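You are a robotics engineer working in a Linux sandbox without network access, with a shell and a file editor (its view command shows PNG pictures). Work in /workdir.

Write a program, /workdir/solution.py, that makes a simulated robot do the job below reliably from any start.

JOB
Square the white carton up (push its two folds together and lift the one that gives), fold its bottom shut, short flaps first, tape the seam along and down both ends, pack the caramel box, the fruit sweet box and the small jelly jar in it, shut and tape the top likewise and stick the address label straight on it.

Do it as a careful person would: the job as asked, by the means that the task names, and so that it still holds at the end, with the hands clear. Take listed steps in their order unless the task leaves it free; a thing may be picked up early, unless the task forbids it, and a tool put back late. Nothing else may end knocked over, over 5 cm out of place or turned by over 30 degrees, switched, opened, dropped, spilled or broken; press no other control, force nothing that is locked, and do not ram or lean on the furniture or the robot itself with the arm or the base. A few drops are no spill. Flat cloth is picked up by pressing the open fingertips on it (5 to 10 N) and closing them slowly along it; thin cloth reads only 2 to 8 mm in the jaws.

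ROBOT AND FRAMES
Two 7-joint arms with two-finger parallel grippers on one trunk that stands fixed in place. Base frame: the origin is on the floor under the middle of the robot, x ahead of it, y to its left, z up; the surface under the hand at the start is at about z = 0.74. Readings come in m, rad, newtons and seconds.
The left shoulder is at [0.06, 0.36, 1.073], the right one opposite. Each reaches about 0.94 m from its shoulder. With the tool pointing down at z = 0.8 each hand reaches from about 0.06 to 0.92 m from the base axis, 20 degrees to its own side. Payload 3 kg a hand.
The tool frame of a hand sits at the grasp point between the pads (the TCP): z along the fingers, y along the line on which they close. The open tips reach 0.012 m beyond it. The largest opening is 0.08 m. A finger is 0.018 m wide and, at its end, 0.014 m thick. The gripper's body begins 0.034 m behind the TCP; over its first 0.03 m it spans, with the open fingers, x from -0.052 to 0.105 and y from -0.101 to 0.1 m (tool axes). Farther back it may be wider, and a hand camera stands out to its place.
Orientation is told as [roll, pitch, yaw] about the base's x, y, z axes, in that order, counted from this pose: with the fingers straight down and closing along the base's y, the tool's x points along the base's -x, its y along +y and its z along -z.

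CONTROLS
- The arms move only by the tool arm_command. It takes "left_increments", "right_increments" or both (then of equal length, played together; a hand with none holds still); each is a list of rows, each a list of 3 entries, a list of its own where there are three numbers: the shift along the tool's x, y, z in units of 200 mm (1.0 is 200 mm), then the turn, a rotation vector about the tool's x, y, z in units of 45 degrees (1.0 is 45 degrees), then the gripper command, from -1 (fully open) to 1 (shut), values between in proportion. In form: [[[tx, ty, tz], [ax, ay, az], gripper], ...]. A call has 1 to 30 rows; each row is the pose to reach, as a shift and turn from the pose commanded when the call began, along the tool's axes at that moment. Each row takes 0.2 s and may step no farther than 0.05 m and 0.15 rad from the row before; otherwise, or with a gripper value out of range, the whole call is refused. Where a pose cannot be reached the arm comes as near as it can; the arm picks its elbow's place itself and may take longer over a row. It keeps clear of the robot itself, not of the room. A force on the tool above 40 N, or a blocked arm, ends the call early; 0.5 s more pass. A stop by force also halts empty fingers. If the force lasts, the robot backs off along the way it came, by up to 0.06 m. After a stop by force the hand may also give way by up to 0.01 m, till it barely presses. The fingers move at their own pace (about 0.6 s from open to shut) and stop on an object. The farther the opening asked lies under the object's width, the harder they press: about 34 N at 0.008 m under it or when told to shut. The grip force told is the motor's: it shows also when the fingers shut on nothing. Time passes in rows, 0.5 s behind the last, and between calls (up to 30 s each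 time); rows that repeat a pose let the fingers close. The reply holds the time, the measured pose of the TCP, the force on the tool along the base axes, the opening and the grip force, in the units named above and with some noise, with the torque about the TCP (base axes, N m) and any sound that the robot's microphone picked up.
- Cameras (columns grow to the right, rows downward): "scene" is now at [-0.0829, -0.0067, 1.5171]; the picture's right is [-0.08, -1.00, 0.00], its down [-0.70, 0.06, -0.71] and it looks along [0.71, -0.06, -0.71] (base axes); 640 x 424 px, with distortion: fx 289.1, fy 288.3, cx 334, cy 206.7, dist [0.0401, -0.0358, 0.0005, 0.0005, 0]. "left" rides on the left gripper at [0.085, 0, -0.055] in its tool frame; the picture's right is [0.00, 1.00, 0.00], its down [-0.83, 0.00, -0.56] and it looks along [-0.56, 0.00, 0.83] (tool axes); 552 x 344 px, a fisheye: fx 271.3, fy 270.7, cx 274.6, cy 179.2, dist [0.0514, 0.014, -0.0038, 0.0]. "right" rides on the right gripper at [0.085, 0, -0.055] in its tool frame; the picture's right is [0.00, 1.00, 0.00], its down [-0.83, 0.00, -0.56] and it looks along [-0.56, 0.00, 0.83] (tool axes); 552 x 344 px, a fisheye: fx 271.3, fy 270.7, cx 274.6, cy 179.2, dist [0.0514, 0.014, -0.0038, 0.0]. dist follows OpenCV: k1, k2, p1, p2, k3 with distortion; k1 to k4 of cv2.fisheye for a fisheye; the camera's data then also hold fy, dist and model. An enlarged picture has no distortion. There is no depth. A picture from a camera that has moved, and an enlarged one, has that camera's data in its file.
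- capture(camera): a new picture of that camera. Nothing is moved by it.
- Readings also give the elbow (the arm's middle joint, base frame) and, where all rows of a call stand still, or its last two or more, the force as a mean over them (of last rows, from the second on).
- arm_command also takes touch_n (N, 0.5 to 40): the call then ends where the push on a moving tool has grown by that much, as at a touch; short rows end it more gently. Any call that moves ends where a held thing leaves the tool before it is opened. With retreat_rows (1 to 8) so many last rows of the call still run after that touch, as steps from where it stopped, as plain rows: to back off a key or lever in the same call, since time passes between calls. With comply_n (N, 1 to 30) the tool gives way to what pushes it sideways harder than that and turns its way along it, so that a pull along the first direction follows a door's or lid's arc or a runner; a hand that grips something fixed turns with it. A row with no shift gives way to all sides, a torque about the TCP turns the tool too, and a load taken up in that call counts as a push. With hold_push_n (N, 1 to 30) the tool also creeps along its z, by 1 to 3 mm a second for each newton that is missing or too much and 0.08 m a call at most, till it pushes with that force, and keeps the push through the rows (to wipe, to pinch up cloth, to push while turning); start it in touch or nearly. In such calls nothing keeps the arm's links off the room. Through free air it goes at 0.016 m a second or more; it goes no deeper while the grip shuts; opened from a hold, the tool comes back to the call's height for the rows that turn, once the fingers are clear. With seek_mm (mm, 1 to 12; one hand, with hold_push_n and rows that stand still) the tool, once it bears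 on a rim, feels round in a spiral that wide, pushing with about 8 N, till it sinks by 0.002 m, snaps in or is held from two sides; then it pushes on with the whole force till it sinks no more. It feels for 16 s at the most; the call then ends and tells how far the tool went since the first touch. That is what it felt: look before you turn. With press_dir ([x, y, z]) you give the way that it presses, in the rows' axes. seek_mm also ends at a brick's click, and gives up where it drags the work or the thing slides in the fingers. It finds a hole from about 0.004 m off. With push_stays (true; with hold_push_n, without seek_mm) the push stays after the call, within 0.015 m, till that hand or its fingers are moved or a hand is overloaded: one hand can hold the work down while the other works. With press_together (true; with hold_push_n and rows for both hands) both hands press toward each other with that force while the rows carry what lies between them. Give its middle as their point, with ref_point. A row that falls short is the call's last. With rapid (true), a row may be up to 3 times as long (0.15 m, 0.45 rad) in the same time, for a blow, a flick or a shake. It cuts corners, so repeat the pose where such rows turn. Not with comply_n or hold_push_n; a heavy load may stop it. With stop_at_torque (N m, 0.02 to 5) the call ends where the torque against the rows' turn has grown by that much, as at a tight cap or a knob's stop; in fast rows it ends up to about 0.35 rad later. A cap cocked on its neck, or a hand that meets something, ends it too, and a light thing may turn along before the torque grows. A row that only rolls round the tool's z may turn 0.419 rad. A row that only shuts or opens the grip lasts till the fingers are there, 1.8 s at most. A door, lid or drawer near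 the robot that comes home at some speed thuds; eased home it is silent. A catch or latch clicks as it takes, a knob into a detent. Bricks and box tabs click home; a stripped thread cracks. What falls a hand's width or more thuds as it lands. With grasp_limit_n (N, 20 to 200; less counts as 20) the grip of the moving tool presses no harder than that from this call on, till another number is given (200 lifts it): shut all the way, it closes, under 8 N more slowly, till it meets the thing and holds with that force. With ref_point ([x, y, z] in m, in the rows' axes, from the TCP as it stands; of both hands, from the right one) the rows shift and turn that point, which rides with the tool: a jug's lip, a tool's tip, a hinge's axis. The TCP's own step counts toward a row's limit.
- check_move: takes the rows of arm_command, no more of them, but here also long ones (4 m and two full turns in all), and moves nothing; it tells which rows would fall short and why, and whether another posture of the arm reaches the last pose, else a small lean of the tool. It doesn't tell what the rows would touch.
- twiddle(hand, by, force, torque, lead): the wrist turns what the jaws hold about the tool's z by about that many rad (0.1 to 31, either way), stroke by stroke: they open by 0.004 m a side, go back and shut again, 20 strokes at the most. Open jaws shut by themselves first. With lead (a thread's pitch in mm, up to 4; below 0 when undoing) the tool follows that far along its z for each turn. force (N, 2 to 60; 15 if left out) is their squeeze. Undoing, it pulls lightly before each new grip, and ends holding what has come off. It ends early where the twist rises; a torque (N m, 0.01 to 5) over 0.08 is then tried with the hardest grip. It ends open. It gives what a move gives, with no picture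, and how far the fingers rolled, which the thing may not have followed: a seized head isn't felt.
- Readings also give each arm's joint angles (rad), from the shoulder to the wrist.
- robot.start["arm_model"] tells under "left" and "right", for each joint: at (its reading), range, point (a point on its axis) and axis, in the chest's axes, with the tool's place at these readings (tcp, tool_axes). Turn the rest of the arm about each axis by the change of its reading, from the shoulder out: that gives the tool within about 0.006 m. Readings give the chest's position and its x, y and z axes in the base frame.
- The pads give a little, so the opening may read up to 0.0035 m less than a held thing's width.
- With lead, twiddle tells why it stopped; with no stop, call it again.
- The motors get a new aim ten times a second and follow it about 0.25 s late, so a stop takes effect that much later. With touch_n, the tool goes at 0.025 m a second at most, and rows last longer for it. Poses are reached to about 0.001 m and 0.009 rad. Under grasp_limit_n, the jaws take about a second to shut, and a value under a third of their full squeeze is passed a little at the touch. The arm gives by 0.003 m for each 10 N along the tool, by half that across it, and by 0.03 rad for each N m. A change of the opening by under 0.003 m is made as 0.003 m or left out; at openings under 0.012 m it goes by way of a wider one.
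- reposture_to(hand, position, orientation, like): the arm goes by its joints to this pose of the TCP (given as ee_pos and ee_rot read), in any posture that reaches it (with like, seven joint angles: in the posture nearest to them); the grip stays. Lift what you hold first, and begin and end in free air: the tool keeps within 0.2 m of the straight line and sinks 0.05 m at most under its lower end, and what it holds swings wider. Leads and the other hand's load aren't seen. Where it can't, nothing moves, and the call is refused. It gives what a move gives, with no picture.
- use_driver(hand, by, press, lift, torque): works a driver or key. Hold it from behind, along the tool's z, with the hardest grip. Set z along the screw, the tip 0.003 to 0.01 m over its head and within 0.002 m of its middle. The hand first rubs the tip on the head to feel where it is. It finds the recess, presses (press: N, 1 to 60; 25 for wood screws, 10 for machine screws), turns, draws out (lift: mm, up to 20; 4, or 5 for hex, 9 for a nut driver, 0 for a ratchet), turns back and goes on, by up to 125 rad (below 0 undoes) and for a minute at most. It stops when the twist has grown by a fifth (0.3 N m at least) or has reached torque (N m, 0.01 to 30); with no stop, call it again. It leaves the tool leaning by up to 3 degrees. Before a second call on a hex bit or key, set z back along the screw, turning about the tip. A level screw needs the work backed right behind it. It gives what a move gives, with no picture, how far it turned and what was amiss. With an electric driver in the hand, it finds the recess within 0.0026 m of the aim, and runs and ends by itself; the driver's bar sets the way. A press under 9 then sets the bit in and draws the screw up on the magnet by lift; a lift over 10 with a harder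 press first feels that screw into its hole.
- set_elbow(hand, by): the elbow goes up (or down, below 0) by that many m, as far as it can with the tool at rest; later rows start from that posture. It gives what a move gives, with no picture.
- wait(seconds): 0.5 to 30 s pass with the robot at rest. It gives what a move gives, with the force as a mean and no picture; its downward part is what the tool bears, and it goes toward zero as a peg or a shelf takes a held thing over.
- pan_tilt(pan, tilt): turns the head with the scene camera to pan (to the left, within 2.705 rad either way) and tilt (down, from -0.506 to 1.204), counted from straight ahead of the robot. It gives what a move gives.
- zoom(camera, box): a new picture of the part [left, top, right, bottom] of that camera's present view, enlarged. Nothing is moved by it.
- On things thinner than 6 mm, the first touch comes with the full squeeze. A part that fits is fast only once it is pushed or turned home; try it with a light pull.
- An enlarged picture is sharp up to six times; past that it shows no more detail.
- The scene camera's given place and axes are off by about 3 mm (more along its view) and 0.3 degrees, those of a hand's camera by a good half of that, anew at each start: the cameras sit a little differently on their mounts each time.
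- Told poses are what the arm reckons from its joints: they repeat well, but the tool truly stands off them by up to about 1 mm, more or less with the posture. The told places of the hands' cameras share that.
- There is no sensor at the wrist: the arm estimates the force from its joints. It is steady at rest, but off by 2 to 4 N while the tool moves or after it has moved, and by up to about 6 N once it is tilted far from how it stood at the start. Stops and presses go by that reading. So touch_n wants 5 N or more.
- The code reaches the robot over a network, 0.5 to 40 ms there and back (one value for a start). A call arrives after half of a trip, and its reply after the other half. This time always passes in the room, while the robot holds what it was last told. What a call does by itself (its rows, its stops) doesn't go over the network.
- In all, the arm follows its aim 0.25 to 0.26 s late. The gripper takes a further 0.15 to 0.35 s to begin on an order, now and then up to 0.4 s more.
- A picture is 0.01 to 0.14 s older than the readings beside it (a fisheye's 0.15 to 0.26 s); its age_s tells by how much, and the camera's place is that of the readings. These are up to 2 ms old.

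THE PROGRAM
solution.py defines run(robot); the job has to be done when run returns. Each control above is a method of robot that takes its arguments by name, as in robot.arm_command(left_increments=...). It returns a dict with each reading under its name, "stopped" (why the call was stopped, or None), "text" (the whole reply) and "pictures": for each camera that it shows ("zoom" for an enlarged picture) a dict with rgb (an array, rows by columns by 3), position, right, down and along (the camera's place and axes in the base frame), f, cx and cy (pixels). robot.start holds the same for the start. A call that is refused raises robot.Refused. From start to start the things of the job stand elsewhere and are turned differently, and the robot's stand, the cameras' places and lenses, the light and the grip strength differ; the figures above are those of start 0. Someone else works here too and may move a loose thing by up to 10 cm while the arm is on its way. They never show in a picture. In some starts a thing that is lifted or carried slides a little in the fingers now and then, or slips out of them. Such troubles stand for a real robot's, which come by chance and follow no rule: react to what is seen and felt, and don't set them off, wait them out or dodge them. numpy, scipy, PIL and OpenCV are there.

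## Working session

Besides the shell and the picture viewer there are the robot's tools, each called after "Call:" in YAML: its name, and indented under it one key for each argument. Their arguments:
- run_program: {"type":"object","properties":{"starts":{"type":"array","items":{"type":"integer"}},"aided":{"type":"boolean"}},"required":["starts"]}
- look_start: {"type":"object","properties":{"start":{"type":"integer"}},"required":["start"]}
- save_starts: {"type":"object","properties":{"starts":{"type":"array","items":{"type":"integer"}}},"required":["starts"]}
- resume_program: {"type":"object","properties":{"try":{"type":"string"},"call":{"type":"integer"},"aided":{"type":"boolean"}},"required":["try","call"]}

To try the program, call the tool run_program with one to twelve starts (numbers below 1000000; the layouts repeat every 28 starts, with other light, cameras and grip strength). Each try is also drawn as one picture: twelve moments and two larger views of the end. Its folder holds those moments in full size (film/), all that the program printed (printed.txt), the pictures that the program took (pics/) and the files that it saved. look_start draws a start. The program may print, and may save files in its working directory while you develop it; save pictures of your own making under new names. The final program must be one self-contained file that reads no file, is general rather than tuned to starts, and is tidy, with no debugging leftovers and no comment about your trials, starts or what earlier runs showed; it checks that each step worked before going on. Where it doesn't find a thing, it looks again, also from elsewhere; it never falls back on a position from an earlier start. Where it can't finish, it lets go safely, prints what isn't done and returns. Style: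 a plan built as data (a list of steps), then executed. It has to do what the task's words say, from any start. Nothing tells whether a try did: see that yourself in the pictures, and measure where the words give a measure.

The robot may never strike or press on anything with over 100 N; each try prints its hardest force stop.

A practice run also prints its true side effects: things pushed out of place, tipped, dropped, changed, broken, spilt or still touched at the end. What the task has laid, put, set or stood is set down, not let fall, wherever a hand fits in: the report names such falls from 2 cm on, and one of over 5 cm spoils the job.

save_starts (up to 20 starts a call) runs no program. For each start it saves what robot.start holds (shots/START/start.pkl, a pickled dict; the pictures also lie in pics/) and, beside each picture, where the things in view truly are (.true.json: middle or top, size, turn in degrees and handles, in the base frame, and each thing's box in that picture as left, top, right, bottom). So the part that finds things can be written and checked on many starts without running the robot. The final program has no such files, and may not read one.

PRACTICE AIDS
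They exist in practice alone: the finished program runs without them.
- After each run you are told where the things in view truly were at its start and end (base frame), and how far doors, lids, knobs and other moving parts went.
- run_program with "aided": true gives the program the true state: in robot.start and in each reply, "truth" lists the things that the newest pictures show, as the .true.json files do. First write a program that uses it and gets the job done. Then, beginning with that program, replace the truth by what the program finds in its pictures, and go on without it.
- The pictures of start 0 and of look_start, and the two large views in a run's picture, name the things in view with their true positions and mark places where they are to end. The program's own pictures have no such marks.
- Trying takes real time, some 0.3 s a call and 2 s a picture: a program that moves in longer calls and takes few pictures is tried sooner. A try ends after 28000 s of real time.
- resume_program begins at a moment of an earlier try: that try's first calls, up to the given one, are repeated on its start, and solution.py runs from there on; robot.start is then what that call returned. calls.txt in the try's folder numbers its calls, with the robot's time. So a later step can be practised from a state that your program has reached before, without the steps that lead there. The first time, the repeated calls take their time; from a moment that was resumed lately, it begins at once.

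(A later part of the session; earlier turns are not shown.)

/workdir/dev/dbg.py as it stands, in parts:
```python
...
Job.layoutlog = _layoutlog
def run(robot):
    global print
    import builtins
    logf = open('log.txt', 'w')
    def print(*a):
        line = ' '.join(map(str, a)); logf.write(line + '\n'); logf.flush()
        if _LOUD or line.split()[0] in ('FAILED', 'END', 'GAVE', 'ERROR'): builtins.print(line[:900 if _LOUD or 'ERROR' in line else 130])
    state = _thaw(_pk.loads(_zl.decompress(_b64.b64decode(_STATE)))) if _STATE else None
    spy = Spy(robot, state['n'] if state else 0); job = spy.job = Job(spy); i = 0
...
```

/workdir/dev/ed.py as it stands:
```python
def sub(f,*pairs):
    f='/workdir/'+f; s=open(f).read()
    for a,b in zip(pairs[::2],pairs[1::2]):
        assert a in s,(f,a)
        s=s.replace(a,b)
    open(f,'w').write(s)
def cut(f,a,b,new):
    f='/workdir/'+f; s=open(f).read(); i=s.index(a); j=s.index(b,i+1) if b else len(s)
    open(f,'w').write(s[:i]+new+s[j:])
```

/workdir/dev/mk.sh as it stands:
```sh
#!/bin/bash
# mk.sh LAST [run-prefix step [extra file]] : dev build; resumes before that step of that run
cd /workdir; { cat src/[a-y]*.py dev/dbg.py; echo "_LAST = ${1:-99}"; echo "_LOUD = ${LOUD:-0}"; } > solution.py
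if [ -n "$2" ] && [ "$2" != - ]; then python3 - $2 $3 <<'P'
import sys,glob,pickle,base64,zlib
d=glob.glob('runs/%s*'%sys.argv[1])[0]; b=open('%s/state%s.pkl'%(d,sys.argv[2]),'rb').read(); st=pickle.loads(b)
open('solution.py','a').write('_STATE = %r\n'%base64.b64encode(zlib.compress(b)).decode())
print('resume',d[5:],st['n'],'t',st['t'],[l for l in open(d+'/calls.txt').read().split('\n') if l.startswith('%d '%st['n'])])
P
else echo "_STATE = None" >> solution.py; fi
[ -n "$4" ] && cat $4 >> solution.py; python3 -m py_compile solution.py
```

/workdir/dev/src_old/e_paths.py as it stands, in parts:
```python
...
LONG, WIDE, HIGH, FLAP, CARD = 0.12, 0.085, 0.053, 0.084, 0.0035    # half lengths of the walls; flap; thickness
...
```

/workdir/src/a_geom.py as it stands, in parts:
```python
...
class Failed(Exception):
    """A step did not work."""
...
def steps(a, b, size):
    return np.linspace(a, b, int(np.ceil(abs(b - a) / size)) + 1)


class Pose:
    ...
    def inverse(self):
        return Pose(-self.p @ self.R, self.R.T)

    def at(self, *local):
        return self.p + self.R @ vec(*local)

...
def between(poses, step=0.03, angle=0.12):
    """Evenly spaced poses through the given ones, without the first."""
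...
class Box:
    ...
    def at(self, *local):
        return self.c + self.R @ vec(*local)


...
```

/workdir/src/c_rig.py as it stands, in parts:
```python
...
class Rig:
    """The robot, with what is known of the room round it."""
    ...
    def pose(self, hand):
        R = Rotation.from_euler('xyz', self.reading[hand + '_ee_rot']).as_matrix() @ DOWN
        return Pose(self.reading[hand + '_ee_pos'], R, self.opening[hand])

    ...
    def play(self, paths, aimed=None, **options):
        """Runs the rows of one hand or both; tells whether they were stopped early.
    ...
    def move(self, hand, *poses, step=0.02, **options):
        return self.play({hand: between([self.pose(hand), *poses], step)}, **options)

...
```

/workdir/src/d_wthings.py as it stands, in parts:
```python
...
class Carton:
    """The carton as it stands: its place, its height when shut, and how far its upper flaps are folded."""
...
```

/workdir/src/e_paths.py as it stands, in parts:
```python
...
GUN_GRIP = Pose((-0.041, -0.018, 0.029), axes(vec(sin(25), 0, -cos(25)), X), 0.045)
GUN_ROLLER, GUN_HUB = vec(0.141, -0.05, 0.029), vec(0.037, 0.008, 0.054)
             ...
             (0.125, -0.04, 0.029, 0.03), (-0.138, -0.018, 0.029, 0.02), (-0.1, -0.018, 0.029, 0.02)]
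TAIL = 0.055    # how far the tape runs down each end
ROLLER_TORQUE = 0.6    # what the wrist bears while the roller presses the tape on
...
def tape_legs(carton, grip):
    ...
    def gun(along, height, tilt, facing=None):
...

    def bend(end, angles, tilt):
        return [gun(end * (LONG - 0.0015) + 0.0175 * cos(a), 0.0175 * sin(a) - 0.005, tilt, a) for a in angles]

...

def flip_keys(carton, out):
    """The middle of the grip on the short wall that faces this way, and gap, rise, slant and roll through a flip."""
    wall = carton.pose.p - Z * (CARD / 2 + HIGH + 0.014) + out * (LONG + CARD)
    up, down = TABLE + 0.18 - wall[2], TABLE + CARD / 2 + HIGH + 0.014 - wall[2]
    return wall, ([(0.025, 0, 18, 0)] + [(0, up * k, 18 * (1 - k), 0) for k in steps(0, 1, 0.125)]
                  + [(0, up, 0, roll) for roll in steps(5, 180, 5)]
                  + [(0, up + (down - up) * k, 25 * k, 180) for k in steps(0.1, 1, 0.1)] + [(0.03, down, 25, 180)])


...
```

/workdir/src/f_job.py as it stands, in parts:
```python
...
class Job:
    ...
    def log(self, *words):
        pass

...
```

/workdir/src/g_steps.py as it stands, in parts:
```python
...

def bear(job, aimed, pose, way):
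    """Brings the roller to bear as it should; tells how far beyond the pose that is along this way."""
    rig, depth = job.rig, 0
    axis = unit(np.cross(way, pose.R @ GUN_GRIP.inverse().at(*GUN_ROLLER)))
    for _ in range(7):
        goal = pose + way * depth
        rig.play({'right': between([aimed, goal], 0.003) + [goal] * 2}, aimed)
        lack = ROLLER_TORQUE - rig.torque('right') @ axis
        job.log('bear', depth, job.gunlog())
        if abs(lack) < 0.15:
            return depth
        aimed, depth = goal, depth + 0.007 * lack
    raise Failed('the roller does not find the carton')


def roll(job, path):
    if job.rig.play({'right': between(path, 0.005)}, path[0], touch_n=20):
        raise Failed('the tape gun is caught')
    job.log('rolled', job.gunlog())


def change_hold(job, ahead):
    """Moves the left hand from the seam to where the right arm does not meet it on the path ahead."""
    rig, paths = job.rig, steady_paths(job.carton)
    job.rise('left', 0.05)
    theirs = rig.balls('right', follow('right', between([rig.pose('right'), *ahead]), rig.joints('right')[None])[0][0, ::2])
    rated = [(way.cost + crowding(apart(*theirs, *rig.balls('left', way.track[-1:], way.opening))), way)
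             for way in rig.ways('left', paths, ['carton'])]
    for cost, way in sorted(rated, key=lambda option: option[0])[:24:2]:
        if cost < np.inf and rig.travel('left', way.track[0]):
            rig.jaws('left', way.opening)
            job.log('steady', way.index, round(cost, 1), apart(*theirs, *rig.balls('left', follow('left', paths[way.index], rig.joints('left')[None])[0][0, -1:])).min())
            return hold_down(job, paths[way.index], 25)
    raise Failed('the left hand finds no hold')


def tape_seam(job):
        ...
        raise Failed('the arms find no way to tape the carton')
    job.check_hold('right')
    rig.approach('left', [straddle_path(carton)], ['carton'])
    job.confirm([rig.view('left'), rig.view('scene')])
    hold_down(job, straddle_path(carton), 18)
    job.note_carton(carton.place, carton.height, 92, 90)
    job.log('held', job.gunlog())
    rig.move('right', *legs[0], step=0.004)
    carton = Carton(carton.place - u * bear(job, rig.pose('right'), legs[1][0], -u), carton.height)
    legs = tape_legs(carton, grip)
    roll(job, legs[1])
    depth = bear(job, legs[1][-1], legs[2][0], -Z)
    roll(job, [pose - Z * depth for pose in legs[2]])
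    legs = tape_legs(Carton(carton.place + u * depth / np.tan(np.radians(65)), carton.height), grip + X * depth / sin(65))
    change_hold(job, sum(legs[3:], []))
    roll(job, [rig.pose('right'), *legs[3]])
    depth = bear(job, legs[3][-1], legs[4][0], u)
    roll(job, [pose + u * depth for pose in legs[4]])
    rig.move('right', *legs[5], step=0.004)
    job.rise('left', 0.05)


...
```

Call:
run_program:
  starts: [1,3,4,8]
  aided: true

```text
start 1: the program ran to its end; ended at 547 s after 269 calls; force stops 1, the hardest at 45 N; side effects: gift gun is still touched; picture: runs/057_start1/film.png
truly, at the start (base frame, m): white carton middle [0.642, 0.184, 0.742], turned -78.0 degrees; caramel box middle [0.806, 0.354, 0.757], turned -178.0 degrees; white carton inside top [0.596, 0.174, 0.828], turned -78.0 degrees; fruit sweet box middle [0.692, 0.449, 0.755], turned 82.0 degrees; small jelly jar middle [0.497, 0.469, 0.769], turned 136.0 degrees; address label middle [0.671, -0.326, 0.815], turned -78.0 degrees; white carton left bottom flap middle [0.544, 0.199, 0.749], turned to 0.0 degrees (shut 90.0, open 0.0); white carton front bottom flap middle [0.548, 0.164, 0.742], turned to 0.0 degrees (shut 90.0, open 0.0); white carton back bottom flap middle [0.584, -0.002, 0.752], turned to 0.0 degrees (shut 90.0, open 0.0); white carton right bottom flap middle [0.595, -0.036, 0.745], turned to -0.0 degrees (shut 90.0, open 0.0); white carton left wall middle [0.635, 0.218, 0.749], turned to 2.0 degrees (shut 90.0, open 0.0); white carton back wall middle [0.678, 0.018, 0.752], turned to 178.0 degrees (shut 90.0, open 0.0); white carton left top flap middle [0.725, 0.238, 0.749], turned to 0.0 degrees (shut 90.0, open 0.0)
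truly, at the end (base frame, m): white carton middle [0.468, 0.058, 0.879], turned -58.0 degrees; caramel box middle [0.396, 0.696, 0.757], turned -167.0 degrees; white carton inside top [0.541, 0.104, 0.926], turned -58.0 degrees; fruit sweet box middle [0.466, 0.611, 0.755], turned -167.0 degrees; small jelly jar middle [0.703, 0.767, 0.769], turned 119.0 degrees; address label middle [0.671, -0.326, 0.815], turned -78.0 degrees; red tape gun middle [0.263, -0.537, 1.182], turned 180.0 degrees; white carton left wall middle [0.477, 0.208, 0.879], turned to 90.0 degrees (shut 90.0, open 0.0)
truly, parts that move: white carton left bottom flap turns from 90 (shut) to 0 (open) degrees: 0 at the start, 0 to 169.5 on the way, 100.6 at the end; white carton front bottom flap turns from 90 (shut) to 0 (open) degrees: 0 at the start, 0 to 90.9 on the way, 90.9 at the end; white carton back bottom flap turns from 90 (shut) to 0 (open) degrees: 0 at the start, -2.8 to 90.9 on the way, 90.9 at the end; white carton right bottom flap turns from 90 (shut) to 0 (open) degrees: -0 at the start, -0 to 167.7 on the way, 101.2 at the end; white carton left wall turns from 90 (shut) to 0 (open) degrees: 2 at the start, 2 to 135 on the way, 90 at the end; white carton back wall turns from 90 (shut) to 0 (open) degrees: 178 at the start, 45 to 178 on the way, 90 at the end; white carton left top flap turns from 90 (shut) to 0 (open) degrees: 0 at the start, 0 to 0 on the way, 0 at the end; white carton front top flap turns from 90 (shut) to 0 (open) degrees: 0 at the start, -0.1 to 1 on the way, -0.1 at the end
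FAILED 11 #249 the tape gun is caught ['roll']
FAILED 11 #265 the arms find no way to tape the carton []
FAILED 11 #269 the arms find no way to tape the carton []
GAVE UP
END #269 real 677

start 3: the program ran to its end; ended at 698 s after 352 calls; force stops 2, the hardest at 42 N; side effects: gift gun is still touched; picture: runs/057_start3/film.png
truly, at the start (base frame, m): white carton middle [0.6, 0.179, 0.742], turned -81.0 degrees; caramel box middle [0.472, 0.465, 0.757], turned 175.0 degrees; white carton inside top [0.554, 0.172, 0.828], turned -81.0 degrees; fruit sweet box middle [0.702, 0.372, 0.755], turned -1.0 degrees; small jelly jar middle [0.694, 0.499, 0.769], turned 16.0 degrees; address label middle [0.601, -0.332, 0.815], turned -81.0 degrees; white carton back wall middle [0.627, 0.011, 0.752], turned to 178.0 degrees (shut 90.0, open 0.0); white carton back bottom flap middle [0.532, -0.004, 0.752], turned to 0.0 degrees (shut 90.0, open 0.0); white carton left bottom flap middle [0.503, 0.199, 0.749], turned to 0.0 degrees (shut 90.0, open 0.0); white carton back top flap middle [0.722, 0.027, 0.752], turned to 0.0 degrees (shut 90.0, open 0.0); white carton front bottom flap middle [0.505, 0.164, 0.742], turned to 0.0 degrees (shut 90.0, open 0.0); white carton left wall middle [0.595, 0.214, 0.749], turned to 2.0 degrees (shut 90.0, open 0.0); red tape gun middle [0.693, -0.185, 0.769], turned 9.0 degrees; white carton front top flap middle [0.695, 0.194, 0.742], turned to 0.0 degrees (shut 90.0, open 0.0); white carton left top flap middle [0.686, 0.228, 0.749], turned to 0.0 degrees (shut 90.0, open 0.0)
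truly, at the end (base frame, m): white carton middle [0.436, 0.048, 0.879], turned -57.0 degrees; caramel box middle [0.391, 0.716, 0.757], turned -171.0 degrees; white carton inside top [0.509, 0.096, 0.926], turned -57.0 degrees; fruit sweet box middle [0.508, 0.734, 0.755], turned 98.0 degrees; small jelly jar middle [0.701, 0.763, 0.769], turned 25.0 degrees; address label middle [0.601, -0.332, 0.815], turned -81.0 degrees; red tape gun middle [0.263, -0.537, 1.188], turned -180.0 degrees; white carton left wall middle [0.444, 0.197, 0.879], turned to 89.0 degrees (shut 90.0, open 0.0)
truly, parts that move: white carton back wall turns from 90 (shut) to 0 (open) degrees: 178 at the start, 45 to 178 on the way, 91 at the end; white carton back bottom flap turns from 90 (shut) to 0 (open) degrees: 0 at the start, -2.7 to 91.4 on the way, 90.7 at the end; white carton left bottom flap turns from 90 (shut) to 0 (open) degrees: 0 at the start, 0 to 168.4 on the way, 101.8 at the end; white carton back top flap turns from 90 (shut) to 0 (open) degrees: 0 at the start, 0 to 2.2 on the way, 0.4 at the end; white carton front bottom flap turns from 90 (shut) to 0 (open) degrees: 0 at the start, 0 to 91.5 on the way, 89.8 at the end; white carton left wall turns from 90 (shut) to 0 (open) degrees: 2 at the start, 2 to 135 on the way, 89 at the end; white carton front top flap turns from 90 (shut) to 0 (open) degrees: 0 at the start, -0.5 to 0.8 on the way, 0.4 at the end; white carton left top flap turns from 90 (shut) to 0 (open) degrees: 0 at the start, 0 to 0 on the way, 0 at the end
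FAILED 11 #242 the roller does not find the carton ['bear']
FAILED 13 #295 the tape does not cover the seam and both ends []
FAILED 11 #334 the tape gun is caught ['roll']
FAILED 11 #351 the arms find no way to tape the carton []
GAVE UP
END #352 real 891

start 4: the program ran to its end; ended at 787 s after 415 calls; force stops 1, the hardest at 41 N; side effects: gift gun is still touched; picture: runs/057_start4/film.png
truly, at the start (base frame, m): white carton middle [0.697, 0.192, 0.742], turned -82.0 degrees; caramel box middle [0.926, 0.448, 0.757], turned 114.0 degrees; white carton inside top [0.65, 0.185, 0.828], turned -82.0 degrees; fruit sweet box middle [0.786, 0.596, 0.755], turned 148.0 degrees; small jelly jar middle [0.636, 0.433, 0.769], turned 143.0 degrees; address label middle [0.729, -0.337, 0.815], turned -85.0 degrees; white carton back bottom flap middle [0.624, 0.01, 0.752], turned to 0.0 degrees (shut 90.0, open 0.0); white carton back wall middle [0.72, 0.023, 0.752], turned to 178.0 degrees (shut 90.0, open 0.0); white carton front bottom flap middle [0.601, 0.179, 0.742], turned to 0.0 degrees (shut 90.0, open 0.0); white carton left bottom flap middle [0.601, 0.214, 0.749], turned to 0.0 degrees (shut 90.0, open 0.0); white carton back top flap middle [0.815, 0.036, 0.752], turned to 0.0 degrees (shut 90.0, open 0.0); white carton left wall middle [0.692, 0.226, 0.749], turned to 2.0 degrees (shut 90.0, open 0.0); white carton front top flap middle [0.792, 0.205, 0.742], turned to 0.0 degrees (shut 90.0, open 0.0); label feeder middle [0.755, -0.335, 0.777], turned -85.0 degrees; white carton left top flap middle [0.784, 0.239, 0.749], turned to 0.0 degrees (shut 90.0, open 0.0)
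truly, at the end (base frame, m): white carton middle [0.615, 0.075, 0.879], turned -57.0 degrees; caramel box middle [0.626, 0.732, 0.757], turned 134.0 degrees; white carton inside top [0.688, 0.122, 0.926], turned -57.0 degrees; fruit sweet box middle [0.786, 0.596, 0.755], turned 148.0 degrees; small jelly jar middle [0.794, 0.764, 0.769], turned 146.0 degrees; address label middle [0.729, -0.337, 0.815], turned -85.0 degrees; red tape gun middle [0.604, 0.247, 1.095], turned -61.0 degrees; white carton left bottom flap middle [0.645, 0.19, 0.926], turned to 93.5 degrees (shut 90.0, open 0.0); white carton back bottom flap middle [0.723, 0.149, 0.932], turned to 90.4 degrees (shut 90.0, open 0.0); white carton left wall middle [0.621, 0.226, 0.879], turned to 91.1 degrees (shut 90.0, open 0.0); white carton back wall middle [0.759, 0.172, 0.879], turned to 88.9 degrees (shut 90.0, open 0.0); white carton front bottom flap middle [0.651, 0.099, 0.932], turned to 90.2 degrees (shut 90.0, open 0.0); white carton right bottom flap middle [0.729, 0.057, 0.927], turned to 91.6 degrees (shut 90.0, open 0.0); white carton left top flap middle [0.621, 0.226, 0.787], turned to 0.0 degrees (shut 90.0, open 0.0); white carton back top flap middle [0.758, 0.171, 0.783], turned to 2.0 degrees (shut 90.0, open 0.0); white carton right wall middle [0.753, 0.021, 0.879], turned to 91.1 degrees (shut 90.0, open 0.0)
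truly, parts that move: white carton back bottom flap turns from 90 (shut) to 0 (open) degrees: 0 at the start, -4.7 to 90.4 on the way, 90.4 at the end; white carton back wall turns from 90 (shut) to 0 (open) degrees: 178 at the start, 45 to 178 on the way, 88.9 at the end; white carton front bottom flap turns from 90 (shut) to 0 (open) degrees: 0 at the start, -5.1 to 90.3 on the way, 90.2 at the end; white carton left bottom flap turns from 90 (shut) to 0 (open) degrees: 0 at the start, 0 to 171.1 on the way, 93.5 at the end; white carton back top flap turns from 90 (shut) to 0 (open) degrees: 0 at the start, 0 to 2.1 on the way, 2 at the end; white carton left wall turns from 90 (shut) to 0 (open) degrees: 2 at the start, 2 to 135 on the way, 91.1 at the end; white carton front top flap turns from 90 (shut) to 0 (open) degrees: 0 at the start, 0 to 1.4 on the way, 1 at the end; white carton left top flap turns from 90 (shut) to 0 (open) degrees: 0 at the start, 0 to 0 on the way, 0 at the end
FAILED 4 #89 the flat carton does not slide along ['slide']
FAILED 4 #135 the flat carton does not slide along ['slide']
FAILED 9 #261 an arm cannot follow its path ['move_both', 'play']
FAILED 11 #340 the roller does not find the carton ['bear']
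FAILED 11 #366 the roller does not find the carton ['bear']
FAILED 11 #413 the roller does not find the carton ['bear']
GAVE UP
END #415 real 966

start 8: the program ran to its end; ended at 685 s after 318 calls; force stops 0; side effects: gift gun is still touched; picture: runs/057_start8/film.png
truly, at the start (base frame, m): white carton middle [0.651, 0.08, 0.742], turned -92.0 degrees; caramel box middle [0.602, 0.397, 0.757], turned 100.0 degrees; white carton inside top [0.604, 0.081, 0.828], turned -92.0 degrees; fruit sweet box middle [0.679, 0.329, 0.755], turned -95.0 degrees; small jelly jar middle [0.774, 0.359, 0.769], turned -64.0 degrees; address label middle [0.555, -0.423, 0.815], turned -92.0 degrees; white carton back bottom flap middle [0.549, -0.087, 0.752], turned to 0.0 degrees (shut 90.0, open 0.0); white carton right bottom flap middle [0.552, -0.122, 0.745], turned to -0.0 degrees (shut 90.0, open 0.0); white carton back wall middle [0.645, -0.09, 0.752], turned to 178.0 degrees (shut 90.0, open 0.0); white carton back top flap middle [0.742, -0.093, 0.752], turned to 0.0 degrees (shut 90.0, open 0.0); red tape gun middle [0.672, -0.296, 0.769], turned -2.0 degrees; white carton front bottom flap middle [0.555, 0.083, 0.742], turned to 0.0 degrees (shut 90.0, open 0.0); white carton left bottom flap middle [0.56, 0.118, 0.749], turned to 0.0 degrees (shut 90.0, open 0.0); white carton left wall middle [0.652, 0.115, 0.749], turned to 2.0 degrees (shut 90.0, open 0.0); label feeder middle [0.581, -0.423, 0.777], turned -92.0 degrees; white carton front top flap middle [0.747, 0.077, 0.742], turned to 0.0 degrees (shut 90.0, open 0.0)
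truly, at the end (base frame, m): white carton middle [0.507, 0.033, 0.879], turned -53.0 degrees; caramel box middle [0.541, 0.643, 0.757], turned 178.0 degrees; white carton inside top [0.577, 0.085, 0.926], turned -53.0 degrees; fruit sweet box middle [0.585, 0.544, 0.755], turned -2.0 degrees; small jelly jar middle [0.855, 0.631, 0.769], turned -63.0 degrees; address label middle [0.555, -0.423, 0.815], turned -92.0 degrees; red tape gun middle [0.497, 0.195, 1.095], turned -54.0 degrees; white carton left bottom flap middle [0.53, 0.15, 0.919], turned to 102.7 degrees (shut 90.0, open 0.0); white carton back bottom flap middle [0.611, 0.112, 0.931], turned to 90.9 degrees (shut 90.0, open 0.0); white carton back wall middle [0.646, 0.138, 0.879], turned to 89.5 degrees (shut 90.0, open 0.0); white carton left wall middle [0.504, 0.184, 0.879], turned to 90.5 degrees (shut 90.0, open 0.0); white carton front bottom flap middle [0.542, 0.059, 0.932], turned to 90.7 degrees (shut 90.0, open 0.0); white carton right bottom flap middle [0.624, 0.022, 0.92], turned to 100.6 degrees (shut 90.0, open 0.0); white carton left top flap middle [0.504, 0.184, 0.787], turned to 0.0 degrees (shut 90.0, open 0.0); white carton back top flap middle [0.645, 0.138, 0.783], turned to 1.5 degrees (shut 90.0, open 0.0); white carton front top flap middle [0.507, 0.033, 0.783], turned to -0.3 degrees (shut 90.0, open 0.0)
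truly, parts that move: white carton back bottom flap turns from 90 (shut) to 0 (open) degrees: 0 at the start, -2.8 to 90.9 on the way, 90.9 at the end; white carton right bottom flap turns from 90 (shut) to 0 (open) degrees: -0 at the start, -0 to 167.1 on the way, 100.6 at the end; white carton back wall turns from 90 (shut) to 0 (open) degrees: 178 at the start, 45.5 to 178 on the way, 89.5 at the end; white carton back top flap turns from 90 (shut) to 0 (open) degrees: 0 at the start, 0 to 2.4 on the way, 1.5 at the end; white carton front bottom flap turns from 90 (shut) to 0 (open) degrees: 0 at the start, 0 to 90.8 on the way, 90.7 at the end; white carton left bottom flap turns from 90 (shut) to 0 (open) degrees: 0 at the start, 0 to 167.3 on the way, 102.7 at the end; white carton left wall turns from 90 (shut) to 0 (open) degrees: 2 at the start, 2 to 134.5 on the way, 90.5 at the end; white carton front top flap turns from 90 (shut) to 0 (open) degrees: 0 at the start, -1.2 to 0.6 on the way, -0.3 at the end
FAILED 11 #227 the roller does not find the carton ['bear']
FAILED 11 #270 the roller does not find the carton ['bear']
FAILED 11 #316 the roller does not find the carton ['bear']
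GAVE UP
END #318 real 919
```

```bash
cd /workdir && cat > dev/lg.sh <<'E'
#!/bin/bash
# lg.sh RUN STEP [n-th] : the log of one step, shortened
awk -v s="$2" -v k="${3:-1}" '/^== /{on=($2==s && ++n==k)} on' /workdir/runs/$1/log.txt | sed -E 's/ (lb|rb)=[0-9]+//g; s/0\.([0-9])/.\1/g; s/\. / /g; s/\.\]/]/g; s/ tilt=\.[0-4]$//' | cut -c1-${W:-150}
E
chmod +x dev/lg.sh; W=125 dev/lg.sh 057_start1 11; W=90 dev/lg.sh 057_start8 11
```

```text
== 11 tape the bottom #218 t=457 real 538
#220 sight [.58 .041] [-57 -1.2 -0 .9 -5.2 -7.7] .89 ERR -3,0/-.2 bb=42 fb=43 th=89.7 c=[.583 .041 .879] yaw=-56.9
#229 confirm [.581 .043] [-56.9 -2.6 0 .8 -5.6 -7 ] .84 ERR -2,2/-.1 bb=42 fb=43 th=89.7 c=[.583 .041 .879] yaw=-56.8
#231 held rol [167 -0 -56] w=22.0 M=.14 off [ 2 -0 0] F [ 1 1 13] [-0 -0 -3] bb=86 fb=86 th=89.7 c=[.583 .041 .879] yaw=-56.9
#233 bear 0 rol [139 0 -56] w=22.0 M=-.83 off [ 2 -1 1] F [-2 -1 17] [ 7 -1 -3] bb=91 th=89.7 c=[.583 .041 .879] yaw=-56.9
#234 bear -.0016 rol [139 -0 -56] w=22.0 M=-.70 off [ 1 -0 1] F [-2 -1 17] [ 6 -1 -4] bb=91 th=89.7 c=[.583 .041 .879] yaw=-5
#235 rolled rol [128 -0 9] w=22.0 M=-.84 off [ 1 -1 0] F [-2 0 18] [15 -2 8] bb=91 th=89.8 c=[.583 .041 .879] yaw=-57.0
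#236 bear 0 rol [128 -0 9] w=22.0 M=-.85 off [ 1 -1 0] F [-2 -0 18] [15 -2 8] bb=91 fb=91 th=89.8 c=[.583 .041 .879] yaw=-57.
#237 bear .0102 rol [128 -1 9] w=22.0 M=-.36 off [ 1 -0 1] F [-4 -0 19] [25 1 29] bb=91 fb=91 th=89.8 c=[.582 .041 .879] yaw=
  STOP #238 stopped in row 2 (right hand): the force on the tool passed its limit at 45 N (the readings are from after the st
#238 bear .0169 rol [129 -0 8] w=22.0 M=.15 off [ 2 -0 1] F [-3 -0 4] [ 2 -0 -3] bb=91 fb=91 th=89.8 c=[.582 .041 .879] yaw=-
#239 bear .02 rol [129 -1 8] w=22.0 M=.44 off [ 1 -1 1] F [-2 -1 4] [ 4 -0 3] bb=91 fb=91 th=89.8 c=[.582 .041 .879] yaw=-57.
#240 bear .0212 rol [129 -1 8] w=22.0 M=.53 off [ 2 -1 0] F [-2 -1 4] [4 1 5] bb=91 fb=91 th=89.8 c=[.582 .041 .879] yaw=-56.
  !MOVED #241 white carton [ .509 -.007  .879] [.469, .057, .879] -58.0 90
#241 rolled rol [55 -0 8] w=22.0 M=-.05 off [ 1 -0 1] F [-3 -1 3] [ 5 0 -1] bb=91 fb=91 th=9.0 c=[.542 .102 .879] yaw=-58.2
#246 steady 2 .8 .026 F [-1 -2 1] [ 3 0 -4] bb=91 fb=91 th=9.0 c=[.541 .104 .879] yaw=-58.0
FAILED 11 #249 the tape gun is caught ['roll']
== 11 tape the bottom #186 t=397 real 475
#188 sight [.576 .088] [-53.7 -.4 -0 .8 -5.5 -5.7] .91 ERR 0,2/-.2 bb=43 fb=43 th=9.6 c=[.
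#198 confirm [.573 .09 ] [-53.5 -.4 -0 -.4 -7.1 5.5] .77 ERR -3,5/-.1 bb=43 fb=43 th=9.6 c
#200 held rol [167 1 -55] w=21.9 M=-.17 off [-1 -1 -1] F [ 1 -0 12] [ 2 -1 -7] bb=88 fb=89
#202 bear 0 rol [137 1 -55] w=22.2 M=-.91 off [-1 -0 -1] F [-1 -1 19] [ 7 -2 -7] th=9.6 c=
#203 bear -.0022 rol [137 1 -55] w=22.2 M=-.74 off [-1 -1 -1] F [-1 -1 19] [ 5 -2 -7] th=9
#204 rolled rol [113 1 10] w=21.9 M=.27 off [-1 -1 -1] F [-0 -0 19] [ 0 1 -1] th=9.6 c=[.5
#205 bear 0 rol [113 1 10] w=21.9 M=.29 off [-1 -0 -1] F [-0 -1 19] [-0 2 -1] th=9.6 c=[.5
#206 bear .0022 rol [113 0 10] w=21.9 M=.35 off [-1 -0 -1] F [-0 -0 18] [1 1 3] th=9.6 c=[
#207 bear .0039 rol [112 -0 10] w=21.9 M=.42 off [-1 -1 -1] F [-0 -0 18] [1 1 4] th=9.6 c=
#208 bear .0052 rol [112 -0 9] w=22.2 M=.64 off [-1 -1 -2] F [-0 -0 18] [2 1 5] th=9.6 c=[
#209 rolled rol [40 1 9] w=22.2 M=.12 off [-1 -0 -1] F [-1 -1 19] [ 0 -3 -4] th=9.6 c=[.57
#214 steady 2 .8 .0273 F [ 2 2 -2] [-0 -1 -5] th=9.6 c=[.575 .085 .879] yaw=-53.4
#220 rolled rol [-119 0 -2] w=23.4 M=-1.33 off [-5 3 -1] F [ 2 0 26] [1 1 4] bt=2 th=9.6 c
#221 bear 0 rol [-118 0 -2] w=23.4 M=-1.31 off [-4 3 -2] F [ 1 0 26] [1 1 4] bt=2 th=9.6 c
#222 bear .0134 rol [-106 0 -3] w=23.7 M=-1.31 off [-4 3 -1] F [ 1 0 26] [-1 2 3] bt=2 th=
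#223 bear .0268 rol [-92 -0 -3] w=23.7 M=-1.27 off [-4 3 -1] F [ 1 0 26] [-1 1 5] bt=2 th=
#224 bear .0399 rol [-79 -0 -3] w=23.7 M=-1.26 off [-4 3 -1] F [ 1 0 26] [-0 -1 3] bt=2 th
#225 bear .0529 rol [-65 -0 -3] w=23.7 M=-1.16 off [-5 3 -2] F [ 1 1 26] [ 1 -0 4] bt=2 th
#226 bear .0652 rol [-54 -0 -3] w=23.7 M=-1.21 off [-4 3 -1] F [ 1 0 26] [ 0 -0 2] bt=2 th
#227 bear .0778 rol [-41 -0 -3] w=23.7 M=-1.28 off [-4 3 -1] F [ 1 0 26] [-1 -0 2] bt=2 th
FAILED 11 #227 the roller does not find the carton ['bear']
```

```bash
cd /workdir && export OMP_NUM_THREADS=1 && python3 - <<'E'
exec(open('dev/ed.py').read())
cut('src/e_paths.py','    def bend(end','def flip_keys(','''    wall, top = LONG + CARD + ROLLER, ROLLER
    return [[gun(wall + 0.03, -TAIL, 115), gun(wall + 0.006, -TAIL, 115)],
            [gun(wall, -TAIL, 115, 0), gun(wall, -0.002, 115, 0), gun(wall - 0.005, top + 0.002, 115), gun(LONG, top + 0.002, 115)],
            [gun(LONG, top, 115, 90), gun(0.04, top, 115, 90), gun(0.04, top + 0.001, 115)],
            [*(gun(0.04 - 0.13 * k, top, 115 - 80 * k, 90) for k in steps(0, 1, 0.034)), gun(-LONG - 0.008, top, 35, 90),
             gun(-wall - 0.008, 0.007, 35), gun(-wall - 0.008, -0.005, 35)],
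            [gun(-wall, -0.005, 35, 180), *(gun(-wall, -TAIL, tilt, 180) for tilt in steps(35, 60, 2))],
            [gun(-wall - 0.035, -TAIL, 60)]]


''')
sub('src/e_paths.py',"TAIL = 0.055    # how far the tape runs down each end","ROLLER, TAIL = 0.0125, 0.055    # the roller's radius; how far the tape runs down each end")
cut('src/g_steps.py','def bear(','def roll(','''def bear(job, aimed, pose, way, face):
    """Presses the roller this way on a face that should pass through the point; tells how much deeper the face lies."""
    rig, depth = job.rig, 0
    for _ in range(6):
        goal = pose + way * depth
        rig.play({'right': between([aimed, goal], 0.003) + [goal]}, aimed)
        found = (rig.pose('right').at(*job.held['right'][1].inverse().at(*GUN_ROLLER)) - face) @ way + ROLLER
        job.log('bear', found, job.gunlog())
        if found < depth + 0.002:
            return goal, found
        aimed, depth = goal, found
    raise Failed('the roller does not find the carton')


''')
cut('src/g_steps.py',"    carton = Carton(carton.place - u * bear","    rig.move('right', *legs[5]",'''    aimed, along = bear(job, rig.pose('right'), legs[1][0], -u, carton.at(LONG + CARD, 0, 0))
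    shift = -u * along
    aimed = roll(job, aimed, legs[1], shift)
    aimed, down = bear(job, aimed, legs[2][0] + shift, -Z, carton.at(0, 0, 0))
    shift = shift - Z * down
    roll(job, aimed, legs[2], shift)
    change_hold(job, sum(legs[3:], []))
    aimed = roll(job, rig.pose('right'), legs[3], shift)
    aimed, along = bear(job, aimed, legs[4][0] + shift, u, carton.at(-LONG - CARD, 0, 0) + shift)
    roll(job, aimed, legs[4], shift + u * along)
''')
cut('src/g_steps.py','def roll(','def change_hold(','''def roll(job, aimed, leg, shift):
    path = between([aimed, *(pose + shift for pose in leg)], 0.005)
    if job.rig.play({'right': path}, aimed, touch_n=20):
        raise Failed('the tape gun is caught')
    return path[-1]


''')
sub('dev/lg.sh',"s/0\\.([0-9])/.\\1/g;","s/([^0-9])0\\.([0-9])/\\1.\\2/g;")
sub('dev/dbg.py',"def run(robot):","""_play = Rig.play
def _play2(rig, paths, aimed=None, **o):
    if not (aimed and o): return _play(rig, paths, aimed, **o)
    P = paths['right']; job = rig.robot.job
    for i in range(0, len(P), 30):
        r = _play(rig, {'right': P[i:i + 30]}, aimed, **o); aimed = P[i:i + 30][-1]
        job.log('rolled', (1000 * job.carton.pose.inverse().at(*(aimed @ GUN_GRIP.inverse()).at(*GUN_ROLLER))).round()[::2], '%.1f' % (Rotation.from_matrix(rig.pose('right').R @ aimed.R.T).as_rotvec(degrees=True) @ job.carton.w), job.gunlog())
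        if r: return r
    return False
Rig.play = _play2
def run(robot):""")
E
dev/mk.sh 13 057_start8 11
```

```text
resume 057_start8 186 t 396.8 ['186 396.8 s arm_command']
```

```bash
cd /workdir && ls src dev && wc -c src/* && ls runs | tail -8
```

```text
dev:
base.py
chk.py
dbg.py
dry.py
dry.sh
dry_stubs.py
e1.py
e_long.py
e_short.py
e_short2.py
ed.py
fake.py
g0.py
kin.py
l0.py
last.sh
lay.py
lay2.py
layouts.pkl
lg.sh
mk.sh
mont.py
off.py
offl.py
src_old
st.py
summ.py
t_feas.py
t_lay.py
t_plan.py
t_see.py
top.py
v.sh

src:
a_geom.py
b_arm.py
c_rig.py
d_view.py
d_wthings.py
e_paths.py
f_job.py
g_steps.py
h_plan.py
 3843 src/a_geom.py
 5156 src/b_arm.py
12677 src/c_rig.py
10491 src/d_view.py
 5349 src/d_wthings.py
11326 src/e_paths.py
10952 src/f_job.py
27257 src/g_steps.py
 2269 src/h_plan.py
89320 total
054_start3
054_start4
055_start1
056_start0
057_start1
057_start3
057_start4
057_start8
```

Call:
resume_program:
  try: "057_start8"
  call: 186
  aided: true

```text
start 8: the program ran to its end; ended at 609 s after 102 calls; force stops 0; side effects: none; picture: runs/058_start8/film.png
truly, at the start (base frame, m): white carton middle [0.651, 0.08, 0.742], turned -92.0 degrees; caramel box middle [0.602, 0.397, 0.757], turned 100.0 degrees; white carton inside top [0.604, 0.081, 0.828], turned -92.0 degrees; fruit sweet box middle [0.679, 0.329, 0.755], turned -95.0 degrees; small jelly jar middle [0.774, 0.359, 0.769], turned -64.0 degrees; address label middle [0.555, -0.423, 0.815], turned -92.0 degrees; white carton back bottom flap middle [0.549, -0.087, 0.752], turned to 0.0 degrees (shut 90.0, open 0.0); white carton right bottom flap middle [0.552, -0.122, 0.745], turned to -0.0 degrees (shut 90.0, open 0.0); white carton back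 wall middle [0.645, -0.09, 0.752], turned to 178.0 degrees (shut 90.0, open 0.0); white carton back top flap middle [0.742, -0.093, 0.752], turned to 0.0 degrees (shut 90.0, open 0.0); red tape gun middle [0.672, -0.296, 0.769], turned -2.0 degrees; white carton front bottom flap middle [0.555, 0.083, 0.742], turned to 0.0 degrees (shut 90.0, open 0.0); white carton left bottom flap middle [0.56, 0.118, 0.749], turned to 0.0 degrees (shut 90.0, open 0.0); white carton left wall middle [0.652, 0.115, 0.749], turned to 2.0 degrees (shut 90.0, open 0.0); label feeder middle [0.581, -0.423, 0.777], turned -92.0 degrees; white carton front top flap middle [0.747, 0.077, 0.742], turned to 0.0 degrees (shut 90.0, open 0.0)
truly, at the end (base frame, m): white carton middle [0.508, 0.033, 0.879], turned -53.0 degrees; caramel box middle [0.541, 0.643, 0.757], turned 178.0 degrees; white carton inside top [0.577, 0.085, 0.926], turned -53.0 degrees; fruit sweet box middle [0.585, 0.544, 0.755], turned -2.0 degrees; small jelly jar middle [0.855, 0.631, 0.769], turned -63.0 degrees; address label middle [0.555, -0.423, 0.815], turned -92.0 degrees; white carton right bottom flap middle [0.624, 0.022, 0.92], turned to 101.2 degrees (shut 90.0, open 0.0); white carton left bottom flap middle [0.53, 0.15, 0.92], turned to 100.8 degrees (shut 90.0, open 0.0); white carton right wall middle [0.65, -0.012, 0.879], turned to 90.5 degrees (shut 90.0, open 0.0); white carton left wall middle [0.504, 0.184, 0.879], turned to 90.5 degrees (shut 90.0, open 0.0); white carton front bottom flap middle [0.542, 0.059, 0.932], turned to 90.8 degrees (shut 90.0, open 0.0); white carton back bottom flap middle [0.611, 0.113, 0.932], turned to 90.8 degrees (shut 90.0, open 0.0); white carton right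 top flap middle [0.649, -0.012, 0.787], turned to -0.0 degrees (shut 90.0, open 0.0); white carton left top flap middle [0.504, 0.184, 0.787], turned to 0.0 degrees (shut 90.0, open 0.0); white carton back wall middle [0.646, 0.139, 0.879], turned to 89.5 degrees (shut 90.0, open 0.0); red tape gun middle [0.665, -0.222, 0.769], turned -2.0 degrees
truly, parts that move: white carton back bottom flap turns from 90 (shut) to 0 (open) degrees: 0 at the start, -2.8 to 90.8 on the way, 90.8 at the end; white carton right bottom flap turns from 90 (shut) to 0 (open) degrees: -0 at the start, -0 to 167.1 on the way, 101.2 at the end; white carton back wall turns from 90 (shut) to 0 (open) degrees: 178 at the start, 45.5 to 178 on the way, 89.5 at the end; white carton back top flap turns from 90 (shut) to 0 (open) degrees: 0 at the start, 0 to 1.5 on the way, 1.5 at the end; white carton front bottom flap turns from 90 (shut) to 0 (open) degrees: 0 at the start, 0 to 90.9 on the way, 90.8 at the end; white carton left bottom flap turns from 90 (shut) to 0 (open) degrees: 0 at the start, 0 to 167.3 on the way, 100.8 at the end; white carton left wall turns from 90 (shut) to 0 (open) degrees: 2 at the start, 2 to 134.5 on the way, 90.5 at the end; white carton front top flap turns from 90 (shut) to 0 (open) degrees: 0 at the start, -0.6 to 0.7 on the way, -0.1 at the end
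FAILED 11 #223 the tape gun is caught ['roll']
END #288 real 273
```

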